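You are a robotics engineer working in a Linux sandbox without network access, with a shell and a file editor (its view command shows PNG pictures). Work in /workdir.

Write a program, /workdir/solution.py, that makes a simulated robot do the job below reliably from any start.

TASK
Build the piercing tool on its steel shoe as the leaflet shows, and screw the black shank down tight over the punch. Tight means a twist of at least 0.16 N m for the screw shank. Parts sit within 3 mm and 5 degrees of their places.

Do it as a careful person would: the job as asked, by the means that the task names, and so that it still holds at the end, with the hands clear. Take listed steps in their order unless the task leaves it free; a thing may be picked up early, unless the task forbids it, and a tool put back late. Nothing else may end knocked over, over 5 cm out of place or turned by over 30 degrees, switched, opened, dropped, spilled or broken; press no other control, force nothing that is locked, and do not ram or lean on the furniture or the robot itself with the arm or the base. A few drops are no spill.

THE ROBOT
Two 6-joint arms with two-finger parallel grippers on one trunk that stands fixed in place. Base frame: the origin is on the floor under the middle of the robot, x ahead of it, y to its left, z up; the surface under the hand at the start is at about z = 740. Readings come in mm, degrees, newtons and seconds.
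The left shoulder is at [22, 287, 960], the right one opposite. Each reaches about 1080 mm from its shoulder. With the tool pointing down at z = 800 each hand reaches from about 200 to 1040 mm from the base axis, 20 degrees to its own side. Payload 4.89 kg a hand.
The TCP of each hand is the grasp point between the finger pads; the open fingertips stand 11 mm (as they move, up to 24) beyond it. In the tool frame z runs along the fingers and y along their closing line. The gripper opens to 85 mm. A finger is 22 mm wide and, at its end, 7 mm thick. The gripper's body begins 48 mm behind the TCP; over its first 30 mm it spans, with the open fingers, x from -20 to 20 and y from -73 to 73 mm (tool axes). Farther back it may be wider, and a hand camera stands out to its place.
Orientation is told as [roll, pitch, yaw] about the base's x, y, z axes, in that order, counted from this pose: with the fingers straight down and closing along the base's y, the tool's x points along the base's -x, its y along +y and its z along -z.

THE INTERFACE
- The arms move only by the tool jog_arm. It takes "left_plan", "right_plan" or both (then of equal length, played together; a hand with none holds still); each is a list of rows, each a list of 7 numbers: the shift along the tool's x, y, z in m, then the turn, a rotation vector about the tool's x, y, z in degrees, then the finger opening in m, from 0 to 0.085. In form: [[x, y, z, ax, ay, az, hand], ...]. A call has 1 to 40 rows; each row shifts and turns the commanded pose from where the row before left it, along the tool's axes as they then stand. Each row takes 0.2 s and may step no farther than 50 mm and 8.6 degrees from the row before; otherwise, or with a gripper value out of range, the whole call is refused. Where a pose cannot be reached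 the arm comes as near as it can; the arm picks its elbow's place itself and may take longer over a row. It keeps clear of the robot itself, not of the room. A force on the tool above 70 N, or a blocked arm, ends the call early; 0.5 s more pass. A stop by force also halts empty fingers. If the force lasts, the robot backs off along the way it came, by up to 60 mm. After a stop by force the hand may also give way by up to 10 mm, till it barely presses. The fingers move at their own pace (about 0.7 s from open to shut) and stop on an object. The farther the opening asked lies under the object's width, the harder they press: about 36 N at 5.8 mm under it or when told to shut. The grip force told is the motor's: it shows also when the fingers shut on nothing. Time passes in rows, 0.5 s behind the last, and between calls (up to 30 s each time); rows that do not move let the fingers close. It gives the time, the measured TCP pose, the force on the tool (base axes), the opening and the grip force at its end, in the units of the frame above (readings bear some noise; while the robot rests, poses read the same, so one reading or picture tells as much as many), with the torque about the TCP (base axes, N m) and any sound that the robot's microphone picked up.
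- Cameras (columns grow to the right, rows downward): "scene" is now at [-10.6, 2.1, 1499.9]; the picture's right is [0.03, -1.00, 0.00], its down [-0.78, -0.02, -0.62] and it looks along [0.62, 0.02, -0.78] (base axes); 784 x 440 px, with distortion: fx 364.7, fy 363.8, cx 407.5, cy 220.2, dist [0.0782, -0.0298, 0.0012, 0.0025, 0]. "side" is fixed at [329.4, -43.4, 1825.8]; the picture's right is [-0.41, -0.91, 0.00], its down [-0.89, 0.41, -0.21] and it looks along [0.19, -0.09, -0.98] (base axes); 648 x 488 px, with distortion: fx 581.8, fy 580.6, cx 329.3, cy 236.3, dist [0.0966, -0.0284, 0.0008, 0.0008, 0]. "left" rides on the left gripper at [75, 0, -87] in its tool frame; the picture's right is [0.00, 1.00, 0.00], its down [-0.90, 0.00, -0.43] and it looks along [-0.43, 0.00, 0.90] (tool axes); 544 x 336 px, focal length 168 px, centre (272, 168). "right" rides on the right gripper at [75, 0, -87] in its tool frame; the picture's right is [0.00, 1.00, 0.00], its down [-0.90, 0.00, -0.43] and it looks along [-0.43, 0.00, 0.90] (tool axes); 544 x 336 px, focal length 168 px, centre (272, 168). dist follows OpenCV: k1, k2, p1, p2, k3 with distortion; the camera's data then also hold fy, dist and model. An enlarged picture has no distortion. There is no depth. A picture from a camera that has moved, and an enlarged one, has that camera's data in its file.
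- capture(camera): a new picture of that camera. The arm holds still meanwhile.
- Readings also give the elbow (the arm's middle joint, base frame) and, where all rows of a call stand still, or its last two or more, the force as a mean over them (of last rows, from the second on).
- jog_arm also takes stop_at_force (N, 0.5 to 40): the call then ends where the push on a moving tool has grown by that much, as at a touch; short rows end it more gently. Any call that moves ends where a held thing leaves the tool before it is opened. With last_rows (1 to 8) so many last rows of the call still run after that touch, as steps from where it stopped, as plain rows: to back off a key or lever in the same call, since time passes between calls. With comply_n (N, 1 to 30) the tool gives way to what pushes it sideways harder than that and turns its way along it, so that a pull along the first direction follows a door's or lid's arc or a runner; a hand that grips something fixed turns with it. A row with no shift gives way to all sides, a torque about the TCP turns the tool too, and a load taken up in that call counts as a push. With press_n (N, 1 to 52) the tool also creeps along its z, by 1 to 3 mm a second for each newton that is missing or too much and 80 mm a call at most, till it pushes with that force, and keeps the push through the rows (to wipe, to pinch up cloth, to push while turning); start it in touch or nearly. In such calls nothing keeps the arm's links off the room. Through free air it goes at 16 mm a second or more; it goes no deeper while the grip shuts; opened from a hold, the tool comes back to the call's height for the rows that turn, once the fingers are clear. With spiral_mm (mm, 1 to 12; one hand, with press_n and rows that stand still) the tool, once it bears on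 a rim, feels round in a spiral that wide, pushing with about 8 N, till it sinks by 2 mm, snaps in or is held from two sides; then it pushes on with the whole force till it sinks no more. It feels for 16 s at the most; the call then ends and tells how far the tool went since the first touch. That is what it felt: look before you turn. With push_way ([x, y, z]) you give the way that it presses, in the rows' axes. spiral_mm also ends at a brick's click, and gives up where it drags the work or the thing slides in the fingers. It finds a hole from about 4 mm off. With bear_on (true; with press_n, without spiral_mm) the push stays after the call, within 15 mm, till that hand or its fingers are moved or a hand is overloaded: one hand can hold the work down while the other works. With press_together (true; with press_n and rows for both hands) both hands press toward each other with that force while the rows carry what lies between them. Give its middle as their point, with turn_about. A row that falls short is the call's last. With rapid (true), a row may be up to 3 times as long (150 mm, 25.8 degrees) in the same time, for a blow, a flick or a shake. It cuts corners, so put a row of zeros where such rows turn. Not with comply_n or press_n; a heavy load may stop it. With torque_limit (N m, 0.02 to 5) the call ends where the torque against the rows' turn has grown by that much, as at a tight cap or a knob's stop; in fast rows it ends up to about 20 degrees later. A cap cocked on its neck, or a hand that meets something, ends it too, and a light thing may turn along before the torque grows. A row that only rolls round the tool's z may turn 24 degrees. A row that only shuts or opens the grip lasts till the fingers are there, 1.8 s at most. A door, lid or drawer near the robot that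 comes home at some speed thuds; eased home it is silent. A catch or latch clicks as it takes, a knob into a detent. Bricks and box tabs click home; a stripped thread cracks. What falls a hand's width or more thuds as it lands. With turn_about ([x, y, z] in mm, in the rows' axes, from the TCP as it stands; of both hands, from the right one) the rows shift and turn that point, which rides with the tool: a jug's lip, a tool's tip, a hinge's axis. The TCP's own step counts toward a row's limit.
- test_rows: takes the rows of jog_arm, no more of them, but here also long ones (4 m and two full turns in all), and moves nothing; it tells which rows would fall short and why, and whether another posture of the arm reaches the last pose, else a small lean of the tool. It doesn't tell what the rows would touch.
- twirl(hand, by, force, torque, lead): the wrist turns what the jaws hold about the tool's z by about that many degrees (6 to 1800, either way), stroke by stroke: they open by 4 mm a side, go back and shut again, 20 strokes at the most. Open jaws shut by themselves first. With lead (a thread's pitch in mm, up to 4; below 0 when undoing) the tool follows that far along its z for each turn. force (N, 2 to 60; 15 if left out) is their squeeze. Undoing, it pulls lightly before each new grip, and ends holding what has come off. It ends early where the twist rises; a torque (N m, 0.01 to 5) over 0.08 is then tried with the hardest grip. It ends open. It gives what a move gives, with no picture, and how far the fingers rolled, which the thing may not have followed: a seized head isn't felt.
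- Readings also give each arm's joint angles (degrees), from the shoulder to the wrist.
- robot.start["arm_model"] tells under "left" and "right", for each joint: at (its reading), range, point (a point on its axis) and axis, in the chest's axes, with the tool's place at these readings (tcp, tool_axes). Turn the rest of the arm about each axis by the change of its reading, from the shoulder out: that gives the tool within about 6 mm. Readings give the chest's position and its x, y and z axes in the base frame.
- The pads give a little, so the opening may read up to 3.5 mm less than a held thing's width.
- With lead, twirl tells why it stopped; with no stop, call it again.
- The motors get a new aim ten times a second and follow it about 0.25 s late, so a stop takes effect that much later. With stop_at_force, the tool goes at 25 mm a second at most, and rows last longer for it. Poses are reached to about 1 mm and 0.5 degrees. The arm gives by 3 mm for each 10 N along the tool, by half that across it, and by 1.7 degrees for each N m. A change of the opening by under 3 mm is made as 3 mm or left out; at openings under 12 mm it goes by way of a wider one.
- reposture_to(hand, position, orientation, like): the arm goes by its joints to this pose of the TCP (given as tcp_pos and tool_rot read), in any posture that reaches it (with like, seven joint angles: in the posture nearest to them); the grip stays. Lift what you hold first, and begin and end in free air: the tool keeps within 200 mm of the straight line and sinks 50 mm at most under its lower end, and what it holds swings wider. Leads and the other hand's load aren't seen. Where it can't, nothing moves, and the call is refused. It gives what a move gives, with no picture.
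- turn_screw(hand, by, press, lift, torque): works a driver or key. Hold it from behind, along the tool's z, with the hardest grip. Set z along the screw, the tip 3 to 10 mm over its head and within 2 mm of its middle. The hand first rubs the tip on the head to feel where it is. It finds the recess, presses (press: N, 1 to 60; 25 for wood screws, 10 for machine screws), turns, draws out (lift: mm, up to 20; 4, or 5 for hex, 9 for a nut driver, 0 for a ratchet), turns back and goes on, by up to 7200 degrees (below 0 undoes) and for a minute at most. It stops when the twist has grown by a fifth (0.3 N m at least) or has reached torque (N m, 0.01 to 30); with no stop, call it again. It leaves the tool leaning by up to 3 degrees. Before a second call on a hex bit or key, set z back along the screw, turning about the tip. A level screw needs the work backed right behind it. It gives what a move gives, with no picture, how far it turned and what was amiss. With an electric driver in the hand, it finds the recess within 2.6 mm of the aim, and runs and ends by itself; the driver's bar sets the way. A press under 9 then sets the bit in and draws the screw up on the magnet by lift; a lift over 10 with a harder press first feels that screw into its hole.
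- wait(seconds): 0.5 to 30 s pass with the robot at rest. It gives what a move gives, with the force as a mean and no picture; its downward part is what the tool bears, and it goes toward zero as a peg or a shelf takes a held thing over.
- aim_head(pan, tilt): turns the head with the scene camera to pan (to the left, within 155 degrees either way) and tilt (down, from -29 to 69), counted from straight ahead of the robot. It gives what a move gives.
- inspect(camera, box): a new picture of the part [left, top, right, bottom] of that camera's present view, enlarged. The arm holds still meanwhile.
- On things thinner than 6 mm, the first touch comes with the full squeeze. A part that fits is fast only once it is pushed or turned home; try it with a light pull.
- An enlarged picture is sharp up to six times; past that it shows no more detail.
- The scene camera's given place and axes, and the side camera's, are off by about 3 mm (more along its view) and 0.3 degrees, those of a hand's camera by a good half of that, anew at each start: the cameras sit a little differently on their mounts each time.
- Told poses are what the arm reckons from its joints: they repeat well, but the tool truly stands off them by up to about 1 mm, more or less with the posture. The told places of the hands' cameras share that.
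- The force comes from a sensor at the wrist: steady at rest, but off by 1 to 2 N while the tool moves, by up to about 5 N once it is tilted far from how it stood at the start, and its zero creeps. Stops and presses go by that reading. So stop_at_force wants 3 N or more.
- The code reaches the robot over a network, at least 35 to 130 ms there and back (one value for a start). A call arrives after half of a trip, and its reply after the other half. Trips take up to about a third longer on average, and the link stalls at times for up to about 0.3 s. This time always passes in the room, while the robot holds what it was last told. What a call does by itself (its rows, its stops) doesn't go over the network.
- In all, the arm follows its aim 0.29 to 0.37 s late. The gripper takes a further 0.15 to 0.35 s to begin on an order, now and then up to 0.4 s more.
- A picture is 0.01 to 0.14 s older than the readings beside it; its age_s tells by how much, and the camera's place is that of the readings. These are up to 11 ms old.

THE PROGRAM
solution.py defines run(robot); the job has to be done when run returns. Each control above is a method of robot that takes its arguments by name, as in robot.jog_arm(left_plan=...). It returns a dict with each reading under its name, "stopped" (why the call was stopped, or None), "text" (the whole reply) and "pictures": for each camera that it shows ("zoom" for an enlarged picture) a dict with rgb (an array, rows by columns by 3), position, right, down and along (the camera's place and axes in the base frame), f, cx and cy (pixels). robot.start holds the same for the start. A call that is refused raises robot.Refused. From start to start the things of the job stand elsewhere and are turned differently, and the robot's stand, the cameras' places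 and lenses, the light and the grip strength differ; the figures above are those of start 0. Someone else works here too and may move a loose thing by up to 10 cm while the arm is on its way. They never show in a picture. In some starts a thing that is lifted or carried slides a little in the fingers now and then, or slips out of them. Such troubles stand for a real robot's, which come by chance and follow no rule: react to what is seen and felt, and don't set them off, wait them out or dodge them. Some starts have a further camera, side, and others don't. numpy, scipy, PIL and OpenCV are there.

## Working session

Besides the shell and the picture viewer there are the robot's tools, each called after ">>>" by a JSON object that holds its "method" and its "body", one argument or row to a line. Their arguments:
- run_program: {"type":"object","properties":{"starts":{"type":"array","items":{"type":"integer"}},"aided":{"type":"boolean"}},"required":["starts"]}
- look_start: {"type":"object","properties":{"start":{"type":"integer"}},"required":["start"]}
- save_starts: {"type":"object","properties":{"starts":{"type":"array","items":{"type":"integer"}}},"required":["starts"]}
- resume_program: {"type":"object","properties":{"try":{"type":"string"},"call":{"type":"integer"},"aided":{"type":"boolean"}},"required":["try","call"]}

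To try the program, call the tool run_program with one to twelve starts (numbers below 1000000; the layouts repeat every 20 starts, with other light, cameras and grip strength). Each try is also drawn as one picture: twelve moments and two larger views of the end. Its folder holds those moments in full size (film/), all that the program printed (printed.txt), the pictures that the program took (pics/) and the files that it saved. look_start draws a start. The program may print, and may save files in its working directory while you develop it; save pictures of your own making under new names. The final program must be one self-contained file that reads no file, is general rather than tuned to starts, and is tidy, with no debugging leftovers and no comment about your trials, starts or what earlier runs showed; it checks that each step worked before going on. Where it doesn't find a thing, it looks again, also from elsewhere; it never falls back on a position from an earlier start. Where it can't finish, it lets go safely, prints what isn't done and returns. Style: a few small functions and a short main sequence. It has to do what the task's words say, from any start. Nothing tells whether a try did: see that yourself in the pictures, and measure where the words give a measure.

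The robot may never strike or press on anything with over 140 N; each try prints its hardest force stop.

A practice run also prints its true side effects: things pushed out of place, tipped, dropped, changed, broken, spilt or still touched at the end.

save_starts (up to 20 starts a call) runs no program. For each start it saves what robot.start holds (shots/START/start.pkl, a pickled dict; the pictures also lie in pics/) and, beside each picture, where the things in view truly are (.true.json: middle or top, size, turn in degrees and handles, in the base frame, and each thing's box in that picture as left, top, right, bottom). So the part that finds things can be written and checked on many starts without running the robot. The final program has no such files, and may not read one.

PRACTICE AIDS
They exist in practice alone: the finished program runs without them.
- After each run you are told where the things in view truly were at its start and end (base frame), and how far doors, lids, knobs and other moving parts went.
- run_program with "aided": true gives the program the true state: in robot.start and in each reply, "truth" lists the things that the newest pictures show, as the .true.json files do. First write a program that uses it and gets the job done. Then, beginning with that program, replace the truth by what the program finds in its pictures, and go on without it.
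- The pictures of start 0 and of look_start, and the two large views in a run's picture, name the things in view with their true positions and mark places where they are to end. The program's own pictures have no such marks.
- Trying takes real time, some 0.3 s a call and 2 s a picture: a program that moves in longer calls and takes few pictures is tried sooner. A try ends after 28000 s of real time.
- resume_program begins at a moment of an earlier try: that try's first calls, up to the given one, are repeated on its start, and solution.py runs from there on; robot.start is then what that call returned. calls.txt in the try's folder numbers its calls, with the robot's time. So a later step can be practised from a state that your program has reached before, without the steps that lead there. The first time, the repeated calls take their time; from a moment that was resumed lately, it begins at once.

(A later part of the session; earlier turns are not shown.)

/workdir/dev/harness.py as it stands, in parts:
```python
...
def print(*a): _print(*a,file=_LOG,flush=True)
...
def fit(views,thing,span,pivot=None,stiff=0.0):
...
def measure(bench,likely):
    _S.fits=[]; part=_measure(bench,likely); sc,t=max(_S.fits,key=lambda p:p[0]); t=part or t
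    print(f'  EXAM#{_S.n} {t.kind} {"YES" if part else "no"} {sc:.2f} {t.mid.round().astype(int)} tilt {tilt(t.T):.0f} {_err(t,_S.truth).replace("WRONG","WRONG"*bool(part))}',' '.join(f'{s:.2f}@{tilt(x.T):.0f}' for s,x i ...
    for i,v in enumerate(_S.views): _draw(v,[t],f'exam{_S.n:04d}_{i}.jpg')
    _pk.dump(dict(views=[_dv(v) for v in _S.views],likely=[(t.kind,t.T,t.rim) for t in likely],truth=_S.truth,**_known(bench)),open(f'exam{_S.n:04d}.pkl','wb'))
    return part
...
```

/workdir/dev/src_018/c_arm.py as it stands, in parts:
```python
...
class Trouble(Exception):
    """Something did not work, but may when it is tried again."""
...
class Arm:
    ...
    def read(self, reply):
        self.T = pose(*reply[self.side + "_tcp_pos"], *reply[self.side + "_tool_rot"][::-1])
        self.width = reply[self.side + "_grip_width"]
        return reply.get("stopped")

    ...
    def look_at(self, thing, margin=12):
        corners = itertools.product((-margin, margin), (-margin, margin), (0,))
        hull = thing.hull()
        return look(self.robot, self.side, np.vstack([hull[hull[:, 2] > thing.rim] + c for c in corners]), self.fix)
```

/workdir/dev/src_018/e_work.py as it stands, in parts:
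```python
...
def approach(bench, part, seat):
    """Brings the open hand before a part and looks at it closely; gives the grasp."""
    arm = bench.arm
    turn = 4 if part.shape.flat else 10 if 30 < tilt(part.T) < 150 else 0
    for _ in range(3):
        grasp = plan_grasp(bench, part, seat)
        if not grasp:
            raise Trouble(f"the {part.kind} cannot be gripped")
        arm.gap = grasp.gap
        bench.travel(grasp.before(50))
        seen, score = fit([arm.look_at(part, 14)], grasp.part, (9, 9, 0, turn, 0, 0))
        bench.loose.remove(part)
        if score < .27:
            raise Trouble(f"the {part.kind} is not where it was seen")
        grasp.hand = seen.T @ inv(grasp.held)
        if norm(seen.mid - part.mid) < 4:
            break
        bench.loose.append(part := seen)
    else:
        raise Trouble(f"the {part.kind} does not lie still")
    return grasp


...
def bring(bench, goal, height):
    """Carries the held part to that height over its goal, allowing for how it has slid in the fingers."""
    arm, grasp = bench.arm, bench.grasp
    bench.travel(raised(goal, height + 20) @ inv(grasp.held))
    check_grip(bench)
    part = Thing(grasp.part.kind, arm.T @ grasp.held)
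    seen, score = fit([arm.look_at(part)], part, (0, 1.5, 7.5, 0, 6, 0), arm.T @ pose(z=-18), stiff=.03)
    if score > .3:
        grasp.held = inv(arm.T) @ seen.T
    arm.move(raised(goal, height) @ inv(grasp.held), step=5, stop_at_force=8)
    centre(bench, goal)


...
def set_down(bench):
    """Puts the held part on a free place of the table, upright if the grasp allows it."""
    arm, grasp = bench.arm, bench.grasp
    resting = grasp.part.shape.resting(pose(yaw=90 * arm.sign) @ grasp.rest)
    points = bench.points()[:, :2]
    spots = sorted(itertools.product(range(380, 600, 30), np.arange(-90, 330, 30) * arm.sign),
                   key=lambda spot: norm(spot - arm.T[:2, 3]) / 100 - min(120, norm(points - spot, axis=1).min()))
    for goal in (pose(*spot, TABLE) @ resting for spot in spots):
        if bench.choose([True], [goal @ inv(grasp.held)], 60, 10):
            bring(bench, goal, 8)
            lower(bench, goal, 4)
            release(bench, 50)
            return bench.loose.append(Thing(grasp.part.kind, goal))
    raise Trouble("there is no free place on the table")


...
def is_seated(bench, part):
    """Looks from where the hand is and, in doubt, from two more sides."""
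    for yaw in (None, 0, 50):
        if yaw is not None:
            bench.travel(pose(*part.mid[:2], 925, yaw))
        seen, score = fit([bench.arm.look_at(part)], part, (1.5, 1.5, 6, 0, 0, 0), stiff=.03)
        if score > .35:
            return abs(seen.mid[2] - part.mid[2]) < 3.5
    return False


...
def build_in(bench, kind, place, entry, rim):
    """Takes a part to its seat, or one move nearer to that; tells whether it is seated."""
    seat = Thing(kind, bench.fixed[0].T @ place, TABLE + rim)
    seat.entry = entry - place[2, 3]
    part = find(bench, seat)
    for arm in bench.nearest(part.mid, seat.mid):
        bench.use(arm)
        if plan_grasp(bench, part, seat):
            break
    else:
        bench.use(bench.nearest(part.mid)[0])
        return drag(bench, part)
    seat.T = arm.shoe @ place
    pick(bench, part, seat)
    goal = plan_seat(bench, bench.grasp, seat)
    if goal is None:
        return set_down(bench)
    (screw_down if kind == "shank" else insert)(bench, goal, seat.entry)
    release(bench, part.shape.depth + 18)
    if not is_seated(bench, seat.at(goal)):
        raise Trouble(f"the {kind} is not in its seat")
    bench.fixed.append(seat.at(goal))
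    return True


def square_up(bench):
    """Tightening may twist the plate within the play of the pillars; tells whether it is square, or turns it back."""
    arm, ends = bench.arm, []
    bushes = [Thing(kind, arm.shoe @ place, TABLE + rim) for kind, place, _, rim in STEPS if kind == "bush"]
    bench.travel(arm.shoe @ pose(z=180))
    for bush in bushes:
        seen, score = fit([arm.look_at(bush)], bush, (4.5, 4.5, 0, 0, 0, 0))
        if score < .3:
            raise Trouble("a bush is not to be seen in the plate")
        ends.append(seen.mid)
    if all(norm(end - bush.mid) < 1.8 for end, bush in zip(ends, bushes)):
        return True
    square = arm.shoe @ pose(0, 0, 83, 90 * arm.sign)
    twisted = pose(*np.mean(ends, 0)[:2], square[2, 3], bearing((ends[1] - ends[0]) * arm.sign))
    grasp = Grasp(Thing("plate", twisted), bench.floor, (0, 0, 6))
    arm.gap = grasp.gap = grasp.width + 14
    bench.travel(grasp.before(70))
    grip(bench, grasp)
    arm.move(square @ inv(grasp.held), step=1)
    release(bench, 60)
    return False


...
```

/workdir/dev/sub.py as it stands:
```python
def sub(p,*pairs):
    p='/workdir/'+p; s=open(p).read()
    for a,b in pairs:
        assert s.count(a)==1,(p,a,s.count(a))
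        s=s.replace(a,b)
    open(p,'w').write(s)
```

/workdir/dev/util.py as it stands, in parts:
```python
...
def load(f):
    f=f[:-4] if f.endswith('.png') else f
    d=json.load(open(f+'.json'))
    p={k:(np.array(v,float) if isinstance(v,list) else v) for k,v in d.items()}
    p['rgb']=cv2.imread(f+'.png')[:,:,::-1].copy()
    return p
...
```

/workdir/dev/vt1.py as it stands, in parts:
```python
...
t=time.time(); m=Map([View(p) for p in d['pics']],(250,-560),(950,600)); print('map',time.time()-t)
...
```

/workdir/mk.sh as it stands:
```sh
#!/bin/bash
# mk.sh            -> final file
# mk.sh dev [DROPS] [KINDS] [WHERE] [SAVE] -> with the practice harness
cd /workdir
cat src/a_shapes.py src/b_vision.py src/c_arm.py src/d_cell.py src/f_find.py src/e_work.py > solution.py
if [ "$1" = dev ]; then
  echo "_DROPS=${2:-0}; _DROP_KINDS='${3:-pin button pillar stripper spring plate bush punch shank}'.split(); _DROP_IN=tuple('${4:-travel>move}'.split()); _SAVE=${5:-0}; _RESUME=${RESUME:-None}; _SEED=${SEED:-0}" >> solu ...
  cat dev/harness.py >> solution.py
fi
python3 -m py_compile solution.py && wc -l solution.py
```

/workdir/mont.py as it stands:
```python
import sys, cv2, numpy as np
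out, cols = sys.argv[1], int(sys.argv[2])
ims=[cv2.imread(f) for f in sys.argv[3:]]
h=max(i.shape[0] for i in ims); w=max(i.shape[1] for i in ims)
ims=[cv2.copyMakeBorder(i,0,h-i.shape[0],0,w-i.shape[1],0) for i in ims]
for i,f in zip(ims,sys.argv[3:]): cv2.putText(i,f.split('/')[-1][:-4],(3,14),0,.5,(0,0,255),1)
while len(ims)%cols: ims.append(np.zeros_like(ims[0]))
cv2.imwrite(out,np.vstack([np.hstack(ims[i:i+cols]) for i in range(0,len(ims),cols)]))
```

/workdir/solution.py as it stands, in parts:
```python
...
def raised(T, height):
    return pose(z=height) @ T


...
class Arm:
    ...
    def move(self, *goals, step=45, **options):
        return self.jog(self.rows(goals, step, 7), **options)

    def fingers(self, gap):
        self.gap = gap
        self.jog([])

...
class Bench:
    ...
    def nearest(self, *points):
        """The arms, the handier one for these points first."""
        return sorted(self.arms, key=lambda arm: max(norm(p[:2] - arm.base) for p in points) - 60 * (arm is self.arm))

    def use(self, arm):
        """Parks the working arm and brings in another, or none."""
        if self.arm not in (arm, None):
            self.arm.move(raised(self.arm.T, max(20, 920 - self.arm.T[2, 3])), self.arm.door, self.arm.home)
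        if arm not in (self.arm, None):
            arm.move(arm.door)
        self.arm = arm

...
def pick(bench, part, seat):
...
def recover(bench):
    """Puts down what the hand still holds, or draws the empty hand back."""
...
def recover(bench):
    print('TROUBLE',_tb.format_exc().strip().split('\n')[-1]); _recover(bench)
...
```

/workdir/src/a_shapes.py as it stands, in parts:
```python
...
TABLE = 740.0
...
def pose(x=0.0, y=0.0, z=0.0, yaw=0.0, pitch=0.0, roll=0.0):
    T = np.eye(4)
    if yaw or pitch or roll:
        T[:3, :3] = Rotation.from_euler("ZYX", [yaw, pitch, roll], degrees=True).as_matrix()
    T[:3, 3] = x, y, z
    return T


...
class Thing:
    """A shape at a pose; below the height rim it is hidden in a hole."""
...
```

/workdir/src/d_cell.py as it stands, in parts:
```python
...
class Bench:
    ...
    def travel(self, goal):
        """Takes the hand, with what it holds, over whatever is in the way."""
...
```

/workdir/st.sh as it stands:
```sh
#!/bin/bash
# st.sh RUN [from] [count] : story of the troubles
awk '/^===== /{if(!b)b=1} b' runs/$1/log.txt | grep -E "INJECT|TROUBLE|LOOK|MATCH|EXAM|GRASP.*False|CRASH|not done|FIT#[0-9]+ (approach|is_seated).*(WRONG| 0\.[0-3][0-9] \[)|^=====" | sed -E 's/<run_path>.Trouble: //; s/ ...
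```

>>> {"method": "run_program", "body": {
  "starts": [30,31,32,43],
  "aided": true
}}

```text
start 30: the program ran to its end; ended at 1059 s after 555 calls; force stops 0; side effects: none; picture: runs/020_start30/film.png
truly, at the start (base frame, mm): die button middle [588.0, 355.0, 752.0], turned -51.0 degrees; stop pin middle [730.0, 207.0, 775.0], turned -88.0 degrees; stripper plate middle [525.0, 158.0, 746.0], turned -179.0 degrees; guide pillar middle [727.0, 333.0, 802.0], turned -88.0 degrees; die spring middle [548.0, 296.0, 756.0], turned 46.0 degrees; guide bush middle [488.0, -20.0, 751.0], turned 47.0 degrees; guide pillar middle [728.0, 291.0, 802.0], turned -88.0 degrees; die spring middle [621.0, 228.0, 756.0], turned 171.0 degrees; guide bush middle [423.0, 63.0, 751.0], turned -125.0 degrees; punch plate middle [601.0, -287.0, 751.0], turned -118.0 degrees; piercing punch middle [729.0, 249.0, 783.0], turned -88.0 degrees; screw shank middle [706.0, 120.0, 757.0], turned -95.0 degrees; die shoe middle [585.0, 25.0, 753.0], turned -90.0 degrees; pillar block middle [728.0, 270.0, 755.0], turned -88.0 degrees; leaflet middle [895.0, 25.0, 873.0], turned -89.0 degrees
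truly, at the end (base frame, mm): die button middle [585.0, 25.0, 767.0], turned -48.0 degrees; stop pin middle [616.0, -1.0, 766.0], turned -150.0 degrees; stripper plate middle [585.0, 25.0, 785.0], turned -89.0 degrees; guide pillar middle [585.0, 80.0, 801.0], turned -91.0 degrees; die spring middle [585.0, 80.0, 807.0], turned 44.0 degrees; guide bush middle [586.0, -30.0, 835.0], turned 54.0 degrees; guide pillar middle [585.0, -30.0, 802.0], turned -42.0 degrees; die spring middle [585.0, -30.0, 807.0], turned 172.0 degrees; guide bush middle [584.0, 80.0, 835.0], turned -119.0 degrees; punch plate middle [585.0, 25.0, 834.0], turned 90.0 degrees; piercing punch middle [585.0, 25.0, 820.0], turned -88.0 degrees; screw shank middle [585.0, 25.0, 861.0], turned 136.0 degrees; core pin middle [515.0, 739.0, 779.0], turned -90.0 degrees; flanged casing middle [415.0, 930.0, 757.0], turned -90.0 degrees; scrap tray middle [530.0, -845.0, 754.0], turned -90.0 degrees; pin block middle [515.0, 760.0, 753.0], turned -90.0 degrees
5 troubles; []

start 31: the program ran to its end; ended at 1006 s after 545 calls; force stops 0; side effects: none; picture: runs/020_start31/film.png
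truly, at the start (base frame, mm): die button middle [385.0, 165.0, 752.0], turned 84.0 degrees; stop pin middle [768.0, 213.0, 775.0], turned -83.0 degrees; stripper plate middle [600.0, 465.0, 746.0], turned -67.0 degrees; guide pillar middle [752.0, 338.0, 802.0], turned -83.0 degrees; die spring middle [482.0, 143.0, 756.0], turned 163.0 degrees; guide bush middle [442.0, -6.0, 751.0], turned 31.0 degrees; guide pillar middle [757.0, 296.0, 802.0], turned -83.0 degrees; die spring middle [562.0, 282.0, 756.0], turned 128.0 degrees; guide bush middle [627.0, -68.0, 751.0], turned -68.0 degrees; punch plate middle [730.0, -155.0, 751.0], turned -103.0 degrees; piercing punch middle [763.0, 254.0, 783.0], turned -83.0 degrees; screw shank middle [663.0, 209.0, 757.0], turned -71.0 degrees; die shoe middle [635.0, 75.0, 753.0], turned -90.0 degrees; pillar block middle [760.0, 275.0, 755.0], turned -83.0 degrees; barrel nut middle [675.0, -385.0, 768.0], turned -90.0 degrees; stripper spring middle [585.0, -395.0, 752.0], turned -90.0 degrees
truly, at the end (base frame, mm): die button middle [635.0, 75.0, 767.0], turned 85.0 degrees; stop pin middle [666.0, 49.0, 766.0], turned -15.0 degrees; stripper plate middle [635.0, 75.0, 785.0], turned 90.0 degrees; guide pillar middle [636.0, 130.0, 802.0], turned -93.0 degrees; die spring middle [635.0, 20.0, 807.0], turned 166.0 degrees; guide bush middle [636.0, 131.0, 835.0], turned 28.0 degrees; guide pillar middle [635.0, 20.0, 802.0], turned -105.0 degrees; die spring middle [636.0, 131.0, 807.0], turned 127.0 degrees; guide bush middle [635.0, 20.0, 835.0], turned -82.0 degrees; punch plate middle [636.0, 76.0, 834.0], turned -91.0 degrees; piercing punch middle [636.0, 76.0, 820.0], turned -31.0 degrees; screw shank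 middle [636.0, 76.0, 861.0], turned 39.0 degrees; core pin middle [565.0, 789.0, 779.0], turned -90.0 degrees; clamp ring middle [465.0, 855.0, 748.0], turned -70.0 degrees; pin block middle [565.0, 810.0, 753.0], turned -90.0 degrees; flanged casing middle [465.0, 980.0, 757.0], turned -90.0 degrees
3 troubles; []

start 32: the program ran to its end; ended at 1112 s after 632 calls; force stops 0; side effects: none; picture: runs/020_start32/film.png
truly, at the start (base frame, mm): die button middle [663.0, 248.0, 752.0], turned 172.0 degrees; stop pin middle [754.0, 259.0, 775.0], turned -121.0 degrees; stripper plate middle [791.0, 129.0, 746.0], turned 76.0 degrees; guide pillar middle [819.0, 367.0, 802.0], turned -121.0 degrees; die spring middle [573.0, 185.0, 756.0], turned 140.0 degrees; guide bush middle [624.0, -75.0, 751.0], turned 134.0 degrees; guide pillar middle [798.0, 331.0, 802.0], turned -121.0 degrees; die spring middle [495.0, 110.0, 756.0], turned 20.0 degrees; guide bush middle [778.0, -4.0, 751.0], turned 110.0 degrees; punch plate middle [701.0, -220.0, 751.0], turned 4.0 degrees; piercing punch middle [776.0, 295.0, 783.0], turned -121.0 degrees; screw shank middle [813.0, -102.0, 757.0], turned -112.0 degrees; pillar block middle [787.0, 313.0, 755.0], turned -121.0 degrees; die shoe middle [685.0, 75.0, 753.0], turned -90.0 degrees; stripper spring middle [635.0, -395.0, 752.0], turned -90.0 degrees; barrel nut middle [725.0, -385.0, 768.0], turned -90.0 degrees
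truly, at the end (base frame, mm): die button middle [685.0, 75.0, 767.0], turned 171.0 degrees; stop pin middle [716.0, 49.0, 766.0], turned 37.0 degrees; stripper plate middle [685.0, 76.0, 785.0], turned 91.0 degrees; guide pillar middle [685.0, 130.0, 802.0], turned -121.0 degrees; die spring middle [685.0, 130.0, 807.0], turned 153.0 degrees; guide bush middle [685.0, 131.0, 835.0], turned 138.0 degrees; guide pillar middle [685.0, 21.0, 802.0], turned -152.0 degrees; die spring middle [685.0, 21.0, 807.0], turned 107.0 degrees; guide bush middle [685.0, 21.0, 835.0], turned 81.0 degrees; punch plate middle [685.0, 76.0, 834.0], turned -90.0 degrees; piercing punch middle [685.0, 76.0, 820.0], turned -120.0 degrees; screw shank middle [685.0, 76.0, 861.0], turned -146.0 degrees; core pin middle [615.0, 789.0, 779.0], turned -90.0 degrees; pin block middle [615.0, 810.0, 753.0], turned -90.0 degrees; scrap tray middle [630.0, -795.0, 754.0], turned -90.0 degrees; chipped punch middle [735.0, -819.0, 790.0], turned -90.0 degrees
5 troubles; []

start 43: the program ran to its end; ended at 997 s after 571 calls; force stops 0; side effects: none; picture: runs/020_start43/film.png
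truly, at the start (base frame, mm): die button middle [616.0, 431.0, 752.0], turned -77.0 degrees; stop pin middle [683.0, 141.0, 775.0], turned -97.0 degrees; stripper plate middle [539.0, 257.0, 746.0], turned 111.0 degrees; guide pillar middle [698.0, 266.0, 802.0], turned -97.0 degrees; die spring middle [436.0, 143.0, 756.0], turned -166.0 degrees; guide bush middle [411.0, 16.0, 751.0], turned -101.0 degrees; guide pillar middle [693.0, 224.0, 802.0], turned -97.0 degrees; die spring middle [401.0, 276.0, 756.0], turned 113.0 degrees; guide bush middle [769.0, -216.0, 751.0], turned -75.0 degrees; punch plate middle [623.0, -188.0, 751.0], turned -144.0 degrees; piercing punch middle [688.0, 183.0, 783.0], turned -97.0 degrees; screw shank middle [494.0, 132.0, 757.0], turned 159.0 degrees; die shoe middle [585.0, 75.0, 753.0], turned -90.0 degrees; pillar block middle [690.0, 204.0, 755.0], turned -97.0 degrees; barrel nut middle [625.0, -385.0, 768.0], turned -90.0 degrees; leaflet middle [900.0, 16.0, 873.0], turned -90.0 degrees
truly, at the end (base frame, mm): die button middle [585.0, 75.0, 767.0], turned -77.0 degrees; stop pin middle [616.0, 49.0, 766.0], turned 168.0 degrees; stripper plate middle [585.0, 75.0, 785.0], turned 91.0 degrees; guide pillar middle [585.0, 130.0, 802.0], turned -91.0 degrees; die spring middle [585.0, 20.0, 807.0], turned -165.0 degrees; guide bush middle [586.0, 21.0, 835.0], turned -104.0 degrees; guide pillar middle [586.0, 20.0, 802.0], turned -49.0 degrees; die spring middle [585.0, 131.0, 807.0], turned 113.0 degrees; guide bush middle [584.0, 131.0, 836.0], turned -75.0 degrees; punch plate middle [585.0, 76.0, 834.0], turned -90.0 degrees; piercing punch middle [585.0, 76.0, 820.0], turned 124.0 degrees; screw shank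 middle [585.0, 76.0, 861.0], turned 50.0 degrees; pin block middle [515.0, 810.0, 753.0], turned -90.0 degrees; scrap tray middle [530.0, -795.0, 754.0], turned -90.0 degrees; flanged casing middle [415.0, 980.0, 757.0], turned -90.0 degrees; chipped punch middle [635.0, -819.0, 790.0], turned -90.0 degrees
4 troubles; []
```

```bash
cd /workdir; export OMP_NUM_THREADS=1; for s in 30 31 32 43; do echo ---$s; ./st.sh 020_start$s 1 400 | grep -v "^=====\|LOOK\|TROUBLE the arm was" | cut -c1-135; done; grep -h CALIB runs/020*/log.txt | cut -c1-14 | tr '\n' ' '; cat > dev/scores.py <<'E'
import sys,re,collections,numpy as np
D=collections.defaultdict(list)
for f in sys.argv[1:]:
    for l in open(f):
        m=re.match(r'\s+FIT#\d+ (\w+) (\w+) (-?[\d.]+) .*moved=\[(.*?)\] ?(err=\[(.*?)\])?',l)
        if m: D[m[1],m[2]].append((float(m[3]),np.linalg.norm(np.array(m[6].split(),float)) if m[6] else 0))
for who in sorted({k[0] for k in D}):
    print(who,' '.join(f'{k[1]} {min(s for s,e in v):.2f}/{max(e for s,e in v):.1f}' for k,v in D.items() if k[0]==who))
E
python3 dev/scores.py runs/020*/log.txt
```

```text
---30
INJECT drop stripper row 6/19
 MATCH stripper 0.78 [530 186 746] 1 err=[-1. -0.1 0.3] tilt=0 (62 s)
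 EXAM#172 stripper YES 0.87 [530 186 746] tilt 180 err=[-0.7 0. 0. ] tilt=0 0.87@1 0.86@180 0.86@0 0.86@0 0.86@0
 FIT#179 approach stripper 0.19 [538.2 178.2 740. ] tilt 0 yaw -11.9 moved=[ 8.5 -7.8 0. ] err=[41.8 -9.2 0. ] tilt=0 WRONG
TROUBLE the stripper is not where it was seen
 MATCH stripper 0.86 [581 169 746] 0 | 0.41 [527 180 746] 1 err=[-1. 0.4 -0. ] tilt=0 (92 s)
 EXAM#208 stripper YES 0.85 [581 169 746] tilt 0 err=[-1. 0.4 0. ] tilt=0 0.85@1 0.85@0 0.85@0 0.85@0 0.84@180
 FIT#253 is_seated spring 0.35 [585.2 -31.3 791.2] tilt 0 yaw -0.0 moved=[-0.7 -0.7 0.2] err=[ 0.8 -0.7 -5.2] tilt=5
INJECT drop plate row 7/28
 MATCH plate 0.84 [ 596 -192 746] 2 | 0.51 [ 543 -206 742] 4 | 0.36 [ 586 -176 762] 90 err=[ 0.2 -1.3 1.1] tilt=0 (160 s)
 EXAM#328 plate YES 0.88 [ 596 -193 747] tilt 0 err=[ 0.2 -0.5 0. ] tilt=0 0.88@1 0.88@1 0.87@0 0.87@0 0.86@178
 MATCH bush 0.93 [480 73 752] 5 err=[-1.8 0.2 -0.7] tilt=0 (39 s)
 EXAM#418 bush YES 0.88 [479 72 752] tilt 0 err=[-1. 0.8 -0.5] tilt=0 0.88@0 0.87@0 0.87@0 0.86@0 0.86@0
INJECT drop punch row 0/17
 MATCH punch 0.75 [731 249 784] 0 | 0.31 [785 350 745] 73 | 0.40 [720 221 793] 50 err=[-1.6 0.1 -0.9] tilt=0 (88 s)
 EXAM#486 punch YES 0.74 [730 249 784] tilt 0 err=[-1.5 0.1 -0.8] tilt=0 0.74@0 0.40@26 0.37@31 0.20@0 0.07@0
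 GRASP shank tilt 102 hand [706 120 769 85 -40 0] rest 0 width 36 direct False gap 50
---31
INJECT drop pillar row 11/19
 MATCH pillar 0.39 [735 89 752] 92 | 0.30 [673 101 763] 88 | 0.27 [735 83 790] 90 err=[ 3.6 2. -4. ] tilt=90 (76 s)
 EXAM#131 pillar YES 0.64 [740 92 748] tilt 90 err=[-0.6 -1. 0. ] tilt=90 0.64@90 0.62@90 0.62@90 0.61@90 0.61@90
 GRASP pillar tilt 90 hand [744 86 768 128 -28 0] rest 0 width 16 direct False gap 30
INJECT drop spring row 13/15
 EXAM#252 bush no 0.08 [621 -54 752] tilt 0 err=[ 7.3 -30.4 -0.5] tilt=0 0.08@0 -0.03@3
 MATCH spring 0.60 [620 -54 757] 88 err=[ 0.1 0.5 -2.1] tilt=90 (19 s)
 EXAM#270 spring YES 0.66 [620 -55 755] tilt 90 err=[-0.1 0.5 0. ] tilt=90 0.66@90 0.66@90 0.63@90 0.63@90 0.41@83
 MATCH bush 0.93 [627 -85 752] 3 err=[ 1.2 0.7 -1.4] tilt=0 (32 s)
 EXAM#279 bush YES 0.86 [628 -85 752] tilt 0 err=[ 0.5 0.6 -0.5] tilt=0 0.86@0 0.85@4 0.85@0 0.85@0 0.85@0
 GRASP spring tilt 90 hand [620 -54 769 108 0 0] rest 90 width 32 direct False gap 46
 GRASP spring tilt 90 hand [ 492 -151 768 0 -28 0] rest 0 width 30 direct False gap 44
 GRASP shank tilt 102 hand [662 218 772 -70 0 0] rest 102 width 36 direct False gap 50
INJECT drop shank row 22/26
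 MATCH shank 0.64 [563 281 759] 100 err=[ 0.1 -1.3 -1.6] tilt=102 (44 s)
 EXAM#499 shank YES 0.73 [563 281 757] tilt 102 err=[-0.2 -1.2 0. ] tilt=102 0.73@105 0.73@100 0.72@100 0.69@102 0.69@102
 GRASP shank tilt 102 hand [ 563 281 769 -100 -40 0] rest 0 width 36 direct False gap 50
---32
INJECT drop pin row 6/13
 MATCH pin NONE (6 s)
 MATCH pin 0.35 [748 253 770] 88 err=[ 4.2 -100.7 -25. ] tilt=90 WRONG (11 s)
 EXAM#96 pin no 0.20 [749 250 767] tilt 97 err=[ 3.1 -97.6 -21.8] tilt=90 0.20@97 0.08@90
 MATCH pin 0.34 [752 148 745] 87 err=[ 0. 3.5 -0.3] tilt=90 (10 s)
 EXAM#114 pin YES 0.72 [752 153 745] tilt 90 err=[-0.1 -0.6 0. ] tilt=90 0.72@90 0.72@90 0.72@90 0.72@89 0.70@92
 GRASP pin tilt 90 hand [756 152 766 1 0 0] rest 90 width 10 direct False gap 24
 GRASP pin tilt 90 hand [502 283 768 90 -28 0] rest 0 width 10 direct False gap 24
 FIT#278 approach spring -0.00 [570.6 193. 740. ] tilt 0 yaw 1.8 moved=[-2.9 8.6 0. ] err=[80.4 42. 0. ] tilt=0 WRONG
TROUBLE the spring is not where it was seen
 MATCH spring 0.91 [651 234 755] 1 err=[0.4 0.5 1.5] tilt=0 (16 s)
 EXAM#307 spring YES 0.87 [651 235 756] tilt 0 err=[0.4 0.4 0. ] tilt=0 0.87@0 0.87@0 0.87@0 0.86@0 0.86@0
INJECT drop spring row 8/15
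 MATCH spring 0.48 [583 48 753] 91 err=[-0. -0.1 1.6] tilt=90 (20 s)
 EXAM#351 spring YES 0.62 [583 48 755] tilt 90 err=[ 0.5 -0.2 0. ] tilt=90 0.62@89 0.61@90 0.60@90 0.60@90 0.38@93
 GRASP spring tilt 90 hand [575 48 768 0 -28 0] rest 0 width 30 direct False gap 44
TROUBLE the spring has slipped out of the fingers
 MATCH spring 0.91 [650 239 755] 1 err=[ 0.2 -0. 1.1] tilt=0 (20 s)
 EXAM#430 spring YES 0.88 [650 239 756] tilt 0 err=[0.3 0. 0. ] tilt=0 0.88@0 0.87@0 0.87@0 0.87@0 0.86@0
 GRASP shank tilt 102 hand [ 814 -102 769 68 -40 0] rest 0 width 36 direct False gap 50
INJECT drop shank row 8/30
 MATCH shank 0.59 [ 741 -126 759] 102 err=[-0.9 -0.6 -2.3] tilt=102 (46 s)
 EXAM#586 shank YES 0.70 [ 741 -126 757] tilt 102 err=[-0.9 -1. 0. ] tilt=102 0.70@102 0.69@102 0.67@101 0.66@100 0.65@102
 GRASP shank tilt 102 hand [ 740 -127 769 25 -40 0] rest 0 width 36 direct False gap 50
---43
INJECT drop pin row 13/15
 MATCH pin NONE (7 s)
 MATCH pin 0.44 [614 62 764] 68 err=[-0.3 -3. 5.7] tilt=89 WRONG (14 s)
 EXAM#115 pin YES 0.80 [615 59 770] tilt 90 err=[-1. 0.4 0. ] tilt=89 0.80@90 0.77@87 0.77@90 0.77@90 0.77@90
 GRASP pin tilt 90 hand [615 59 791 -80 0 0] rest 90 width 10 direct False gap 24
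 GRASP pin tilt 90 hand [469 -77 768 -90 -28 0] rest 0 width 10 direct False gap 24
INJECT drop pillar row 2/17
 MATCH pillar NONE (55 s)
 MATCH pillar 0.69 [693 224 802] 0 err=[-1.1 0.1 -0.1] tilt=0 (139 s)
 EXAM#245 pillar YES 0.77 [693 224 802] tilt 0 err=[-1. -0. -0.3] tilt=0 0.77@0
INJECT drop punch row 8/11
 MATCH punch 0.46 [427 -39 747] 89 | 0.34 [447 13 744] 76 | 0.34 [413 -50 759] 137 err=[-0.4 -0.5 -1.1] tilt=87 (58 s)
 EXAM#464 punch YES 0.72 [428 -40 746] tilt 87 err=[-0.6 -0.5 0.1] tilt=87 0.72@88 0.71@87 0.37@93 0.34@115 0.31@87
 GRASP punch tilt 87 hand [448 -23 766 41 0 0] rest 87 width 14 direct False gap 28
 GRASP punch tilt 87 hand [410 5 768 -90 -25 0] rest 0 width 14 direct False gap 28
 GRASP shank tilt 102 hand [494 132 769 -21 -40 0] rest 0 width 36 direct False gap 50
  CALIB -4.64    CALIB -4.62    CALIB -4.45    CALIB -4.82    CALIB -4.63    CALIB -4.86    CALIB -4.88    CALIB -4.53  approach pin 0.41/3.9 button 0.74/1.8 pillar 0.60/1.9 stripper 0.19/42.8 spring -0.00/90.7 plate 0.86/1.5 bush 0.79/1.7 punch 0.70/1.6 shank 0.58/2.5
bring pin 0.52/7.4 button 0.72/1.6 pillar 0.73/2.2 stripper 0.68/2.4 spring 0.52/2.5 plate 0.71/1.6 bush 0.73/2.0 punch 0.57/1.9 shank 0.56/2.4
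calibrate shoe 0.62/2.7
is_seated pin 0.74/1.9 button 0.77/2.0 pillar 0.73/1.5 stripper 0.58/2.0 spring 0.35/5.3 plate 0.69/1.1 bush 0.67/2.0 punch 0.81/2.1 shank 0.60/1.7
square_up bush 0.65/1.8
```

```bash
cd /workdir && grep -h "is_seated spring" runs/01[4-8]*/log.txt runs/020*/log.txt | awk '{print $4,$(NF-1),$NF}' | tr '\n' ';'; echo; grep -B12 -A1 "FIT#253" runs/020_start30/log.txt | cut -c1-170; grep -h "bring pin\|approach pin" runs/020*/log.txt | cut -c1-170; python3 mont.py /tmp/m.png 3 runs/020_start30/fit0253*.jpg runs/020_start30/fit02[67]*is_seated*.jpg $(grep -H "approach pin 0.41" runs/020*/log.txt | sed -E 's/log.txt: +FIT#([0-9]+).*/fit0\1_approach_pin.jpg/')
```

```text
0.45 0.3] tilt=0;0.45 ] tilt=0;0.56 -0.1] tilt=0;0.57 -0.3] tilt=0;0.48 0.2] tilt=0;0.42 0.3] tilt=0;0.51 0.2] tilt=0;0.44 ] tilt=0;0.55 -0.4] tilt=0;0.51 -0.1] tilt=0;0.57 ] tilt=0;0.55 0.2] tilt=0;0.48 -0.2] tilt=0;0.50 -0.2] tilt=0;0.53 0.1] tilt=0;0.49 -0.3] tilt=0;0.52 0.1] tilt=0;0.51 0.3] tilt=0;0.35 -5.2] tilt=5;0.48 -4.9] tilt=5;0.69 -0.3] tilt=0;0.61 -0.3] tilt=0;0.63 -0.2] tilt=0;0.60 -0.3] tilt=0;0.59 -0.7] tilt=0;0.57 0.2] tilt=0;0.65 0.4] tilt=0;
   #238 l t=434 pick>grip>grip>move p=[622.2, 227.9, 800.1] r=[0.0, 0.1, -1.5] F=[0.1, 0.0, 0.7] w=44.0 
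   #239 l t=437 pick>grip>grip>move p=[622.1, 227.7, 777.8] r=[0.0, 0.1, -1.5] F=[-0.3, -0.5, 0.4] w=44.0 
   #240 l t=438 pick>grip>grip>fingers p=[622.1, 227.6, 777.9] r=[-0.1, 0.1, -1.5] F=[-0.5, -0.6, 0.6] w=30.1 
   #241 l t=440 pick>move p=[622.6, 227.7, 807.8] r=[-0.1, 0.1, -1.5] F=[0.7, 0.4, -0.4] w=30.1 
   #243 l t=444 insert>bring>travel>move p=[584.8, -30.8, 919.7] r=[-0.1, 0.0, -0.1] F=[-0.4, 0.1, -0.6] w=30.1 
  FIT#245 bring spring 0.76 [585.1 -31.1 882.1] tilt 0 yaw -0.1 moved=[ 0.  -0.3  0.3] err=[-1.   0.1 -0.1] tilt=0
   #246 l t=446 insert>bring>move p=[585.8, -30.2, 901.1] r=[0.5, 0.5, -0.1] F=[0.3, 0.2, -0.5] w=30.1 
   #247 l t=448 insert>lower>move p=[586.4, -30.5, 896.0] r=[0.5, 0.5, -0.1] F=[-0.4, -0.5, 1.4] w=30.1 STOP6 (left hand): force by as much as was asked; the commanded po
   #248 l t=450 insert>lower>move p=[585.9, -30.6, 896.0] r=[0.3, 0.3, -0.1] F=[0.3, -0.3, 1.0] w=30.1 STOP4 (left hand): force by as much as was asked; the commanded pos
   #249 l t=458 insert>feel p=[588.1, -32.2, 824.3] r=[1.0, 1.5, -0.1] F=[0.3, -0.6, 1.2] w=30.1 STOP5 (left hand): it sank and bears again, or is held from two sides;
   #250 l t=460 release>fingers p=[588.1, -32.2, 824.3] r=[1.0, 1.5, -0.1] F=[0.3, -1.0, 0.3] w=41.9 
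   #251 l t=461 release>move p=[588.9, -32.5, 859.9] r=[1.0, 1.5, -0.1] F=[0.4, -0.5, 0.8] w=41.9 
  FIT#253 is_seated spring 0.35 [585.2 -31.3 791.2] tilt 0 yaw -0.0 moved=[-0.7 -0.7  0.2] err=[ 0.8 -0.7 -5.2] tilt=5
   #254 l t=463 is_seated>travel>move p=[586.0, -31.2, 925.7] r=[-0.1, -0.2, -0.1] F=[0.8, 0.2, 0.2] w=41.9 
  FIT#49 approach pin 0.83 [731.2 207.2 760. ] tilt 0 yaw 61.0 moved=[-0.4 -0.6  0. ] err=[-1.2 -0.2  0. ] tilt=0
  FIT#57 bring pin 0.65 [615.9  -2.1 791.3] tilt 1 yaw 0.1 moved=[-0.1 -0.4  0.9] err=[-0.   0.9 -1.3] tilt=1
  FIT#49 approach pin 0.83 [768.9 213.6 760. ] tilt 0 yaw -67.6 moved=[-0.5 -0.8  0. ] err=[-0.9 -0.6  0. ] tilt=0
  FIT#57 bring pin 0.67 [667.6  51.4 790.8] tilt 0 yaw 0.0 moved=[0.  0.8 0.8] err=[-0.5 -1.5 -0.8] tilt=0
  FIT#50 approach pin 0.81 [754.  259.4 760. ] tilt 0 yaw 44.4 moved=[2.5 1.8 0. ] err=[ 0.  -0.4  0. ] tilt=0
  FIT#119 approach pin 0.41 [770.9 152.4 745. ] tilt 90 yaw -35.6 moved=[ 3.8 -0.4  0. ] err=[-3.9 -0.2  0. ] tilt=90
  FIT#127 bring pin 0.52 [499.8 314.8 765.4] tilt 89 yaw 109.3 moved=[-0.2 -0.  -6.8] err=[ 0.2 -3.8  6.4] tilt=90 WRONG
  FIT#136 approach pin 0.83 [502.9 310.3 745. ] tilt 90 yaw 89.7 moved=[ 2.8 -4.7  0. ] err=[0.2 0.7 0. ] tilt=90
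  FIT#140 approach pin 0.82 [502.5 310.5 745. ] tilt 90 yaw 89.7 moved=[-0.4  0.2  0. ] err=[0.6 0.5 0. ] tilt=90
  FIT#148 bring pin 0.75 [500.  300.6 768.8] tilt 0 yaw 89.6 moved=[-0.1  0.6  0.3] err=[-0.  -0.6 -0.8] tilt=179
  FIT#159 approach pin 0.86 [500.  298.6 740. ] tilt 0 yaw -0.0 moved=[-0.  -1.4  0. ] err=[ 0.  -0.6  0. ] tilt=180
  FIT#167 bring pin 0.60 [716.3  48.6 789.9] tilt 0 yaw 0.0 moved=[-0.  -0.1 -0.3] err=[0.7 0.4 0.1] tilt=180
  FIT#49 approach pin 0.87 [683.5 141.  760. ] tilt 0 yaw 68.3 moved=[1.5 0.7 0. ] err=[-0.5  0.   0. ] tilt=0
  FIT#120 approach pin 0.76 [612.4  73.4 770. ] tilt 90 yaw -132.7 moved=[-0.2  0.1  0. ] err=[-0.9  0.3  0. ] tilt=89
  FIT#128 bring pin 0.62 [ 470.5 -105.4  771.9] tilt 90 yaw -34.7 moved=[ 0.9 -0.  -0.4] err=[-0.5 -0.6  0.1] tilt=90
  FIT#138 approach pin 0.72 [ 468.8 -104.8  745. ] tilt 90 yaw -118.9 moved=[-1.2  0.2  0. ] err=[ 0.2 -0.2  0. ] tilt=90
  FIT#146 bring pin 0.69 [409.5 -29.4 768.6] tilt 1 yaw 90.1 moved=[0.7 0.3 0.3] err=[-0.5 -0.9 -0.6] tilt=180
  FIT#157 approach pin 0.82 [410.1 -31.2 740. ] tilt 0 yaw -0.0 moved=[ 0.1 -1.2  0. ] err=[-0.1  0.2  0. ] tilt=180
  FIT#165 bring pin 0.59 [616.4  49.  790.6] tilt 0 yaw 0.1 moved=[-0.  -0.7  0. ] err=[-0.4  0.   0.4] tilt=179[ WARN:0@0.028] global loadsave.cpp:275 findDecoder imread_('runs/020_start30/fit02[67]*is_seated*.jpg'): can't open/read file: check file path/integrity
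Traceback (most recent call last):
  File "/workdir/mont.py", line 4, in <module>
    h=max(i.shape[0] for i in ims); w=max(i.shape[1] for i in ims)
  File "/workdir/mont.py", line 4, in <genexpr>
    h=max(i.shape[0] for i in ims); w=max(i.shape[1] for i in ims)
          ^^^^^^^
AttributeError: 'NoneType' object has no attribute 'shape'
```

View /tmp/m.png

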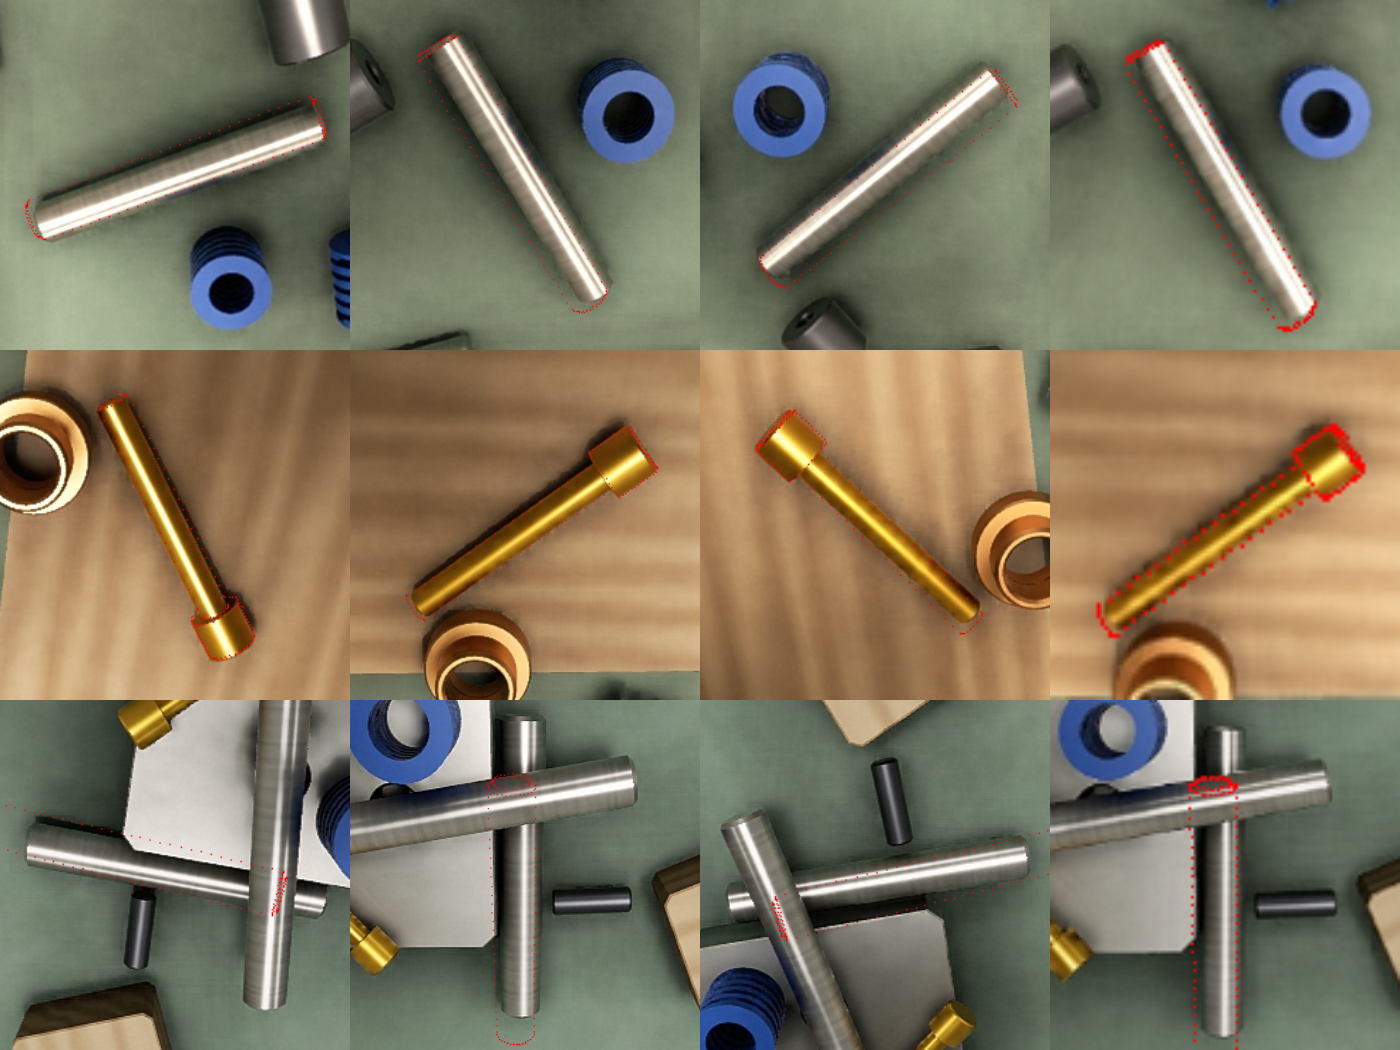

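```bash
cd /workdir && python3 - <<'E'
exec(open('dev/sub.py').read())
sub('src/e_work.py',
('''        if score < .27:
''','''        if score < (.45 if part.shape.flat else .3):
'''),
('''    if score > .3:
        grasp.held''','''    if score > .4:
        grasp.held'''),
('''    """Puts the held part on a free place of the table, upright if the grasp allows it."""''','''    """Puts the held part on a free place of the table, upright if the grasp allows it; gives it as it then lies."""'''),
("return bench.loose.append(Thing(grasp.part.kind, goal))","return Thing(grasp.part.kind, goal)"),
('''    if goal is None:
        return set_down(bench)
''','''    if goal is None:
        return bench.loose.append(set_down(bench))
'''),
('''    """Looks from where the hand is and, in doubt, from two more sides."""
    for yaw in (None, 0, 50):
        if yaw is not None:
            bench.travel(pose(*part.mid[:2], 925, yaw))
        seen, score = fit([bench.arm.look_at(part)], part, (1.5, 1.5, 6, 0, 0, 0), stiff=.03)
        if score > .35:
            return abs(seen.mid[2] - part.mid[2]) < 3.5
    return False
''','''    """Looks from where the hand is and, in doubt, from three sides."""
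    seen, score = fit([bench.arm.look_at(part)], part, (1.5, 1.5, 6, 0, 0, 0), stiff=.03)
    if score < .5 or abs(seen.mid[2] - part.mid[2]) > 2:
        seen = measure(bench, [part])
    return seen is not None and norm((seen.mid - part.mid)[:2]) < 4.5 and -7 < seen.mid[2] - part.mid[2] < 3
'''),
("seat = Thing(kind, bench.fixed[0].T @ place, TABLE + rim)","seat = Thing(kind, bench.fixed[0].T @ place, rim and TABLE + rim)"),
('''        if score < .3:
            raise Trouble("a bush''','''        if score < .4:
            raise Trouble("a bush'''))
E
grep -n "SAVE" dev/harness.py | head; python3 - <<'E'
import pickle,glob
for f in sorted(glob.glob('/workdir/runs/020_start30/state*.pkl')): 
    d=pickle.load(open(f,'rb')); print(f[-8:-4],len(d['fixed'])-2,end='; ')
E
```

```text
53:        if _SAVE: _pk.dump(dict(views=[_dv(v) for v in views],kind=t.kind,T0=thing.T,T=t.T,rim=t.rim,span=span,pivot=pivot,truth=_S.last,hand=_S.bench.arm.T,who=who),open(f'fit{_S.n:04d}.pkl','wb'))
80:    if b.fixed or _SAVE: _pk.dump(dict(views=[_dv(v) for v in views],low=low,high=high,offset=b.offset,truth=_S.truth,**_known(b)),open(name+'.pkl','wb'))
0041 0; 0063 1; 0084 2; 0106 3; 0128 4; 0144 4; 0180 4; 0230 5; 0256 6; 0282 7; 0300 7; 0352 8; 0373 9; 0390 9; 0442 10; 0458 10; 0508 11; 0526 11; 
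```

```bash
cd /workdir && cat > dev/scatter2.py <<'E'

_begin2=begin
def begin(bench):
    _begin2(bench); rng=np.random.default_rng(_SEED+int(np.sum(bench.robot.start['pictures']['scene']['rgb']))); S=bench.fixed[0].mid
    for part in [t for k in _SCATTER for t in bench.loose if t.kind==k]:
        try:
            seat=Thing(part.kind,pose(*S[:2],800)); seat.entry=10
            bench.use(bench.nearest(part.mid,S)[0]); pick(bench,part,seat); arm=bench.arm
            p=part.mid[:2]+(S-part.mid)[:2]*rng.uniform(.2,1)+rng.uniform(-50,50,2); p[0]=min(p[0],S[0]+130)
            bench.travel(pose(*p,830+part.shape.height-part.shape.depth,rng.uniform(-80,80),rng.uniform(15,35)))
            bench.grasp=None; arm.fingers(60); arm.move(raised(arm.T,40))
            bench.fixed.append(Thing('pillar',pose(*p,TABLE-60)))
        except Trouble as e: print('TROUBLE',e); recover(bench)
    del bench.fixed[2:]
    return True
E
./mk.sh dev 0 && echo "_SCATTER=('pin','punch','pillar','bush')" >> solution.py && cat dev/scatter2.py >> solution.py
```

```text
1280 solution.py
```

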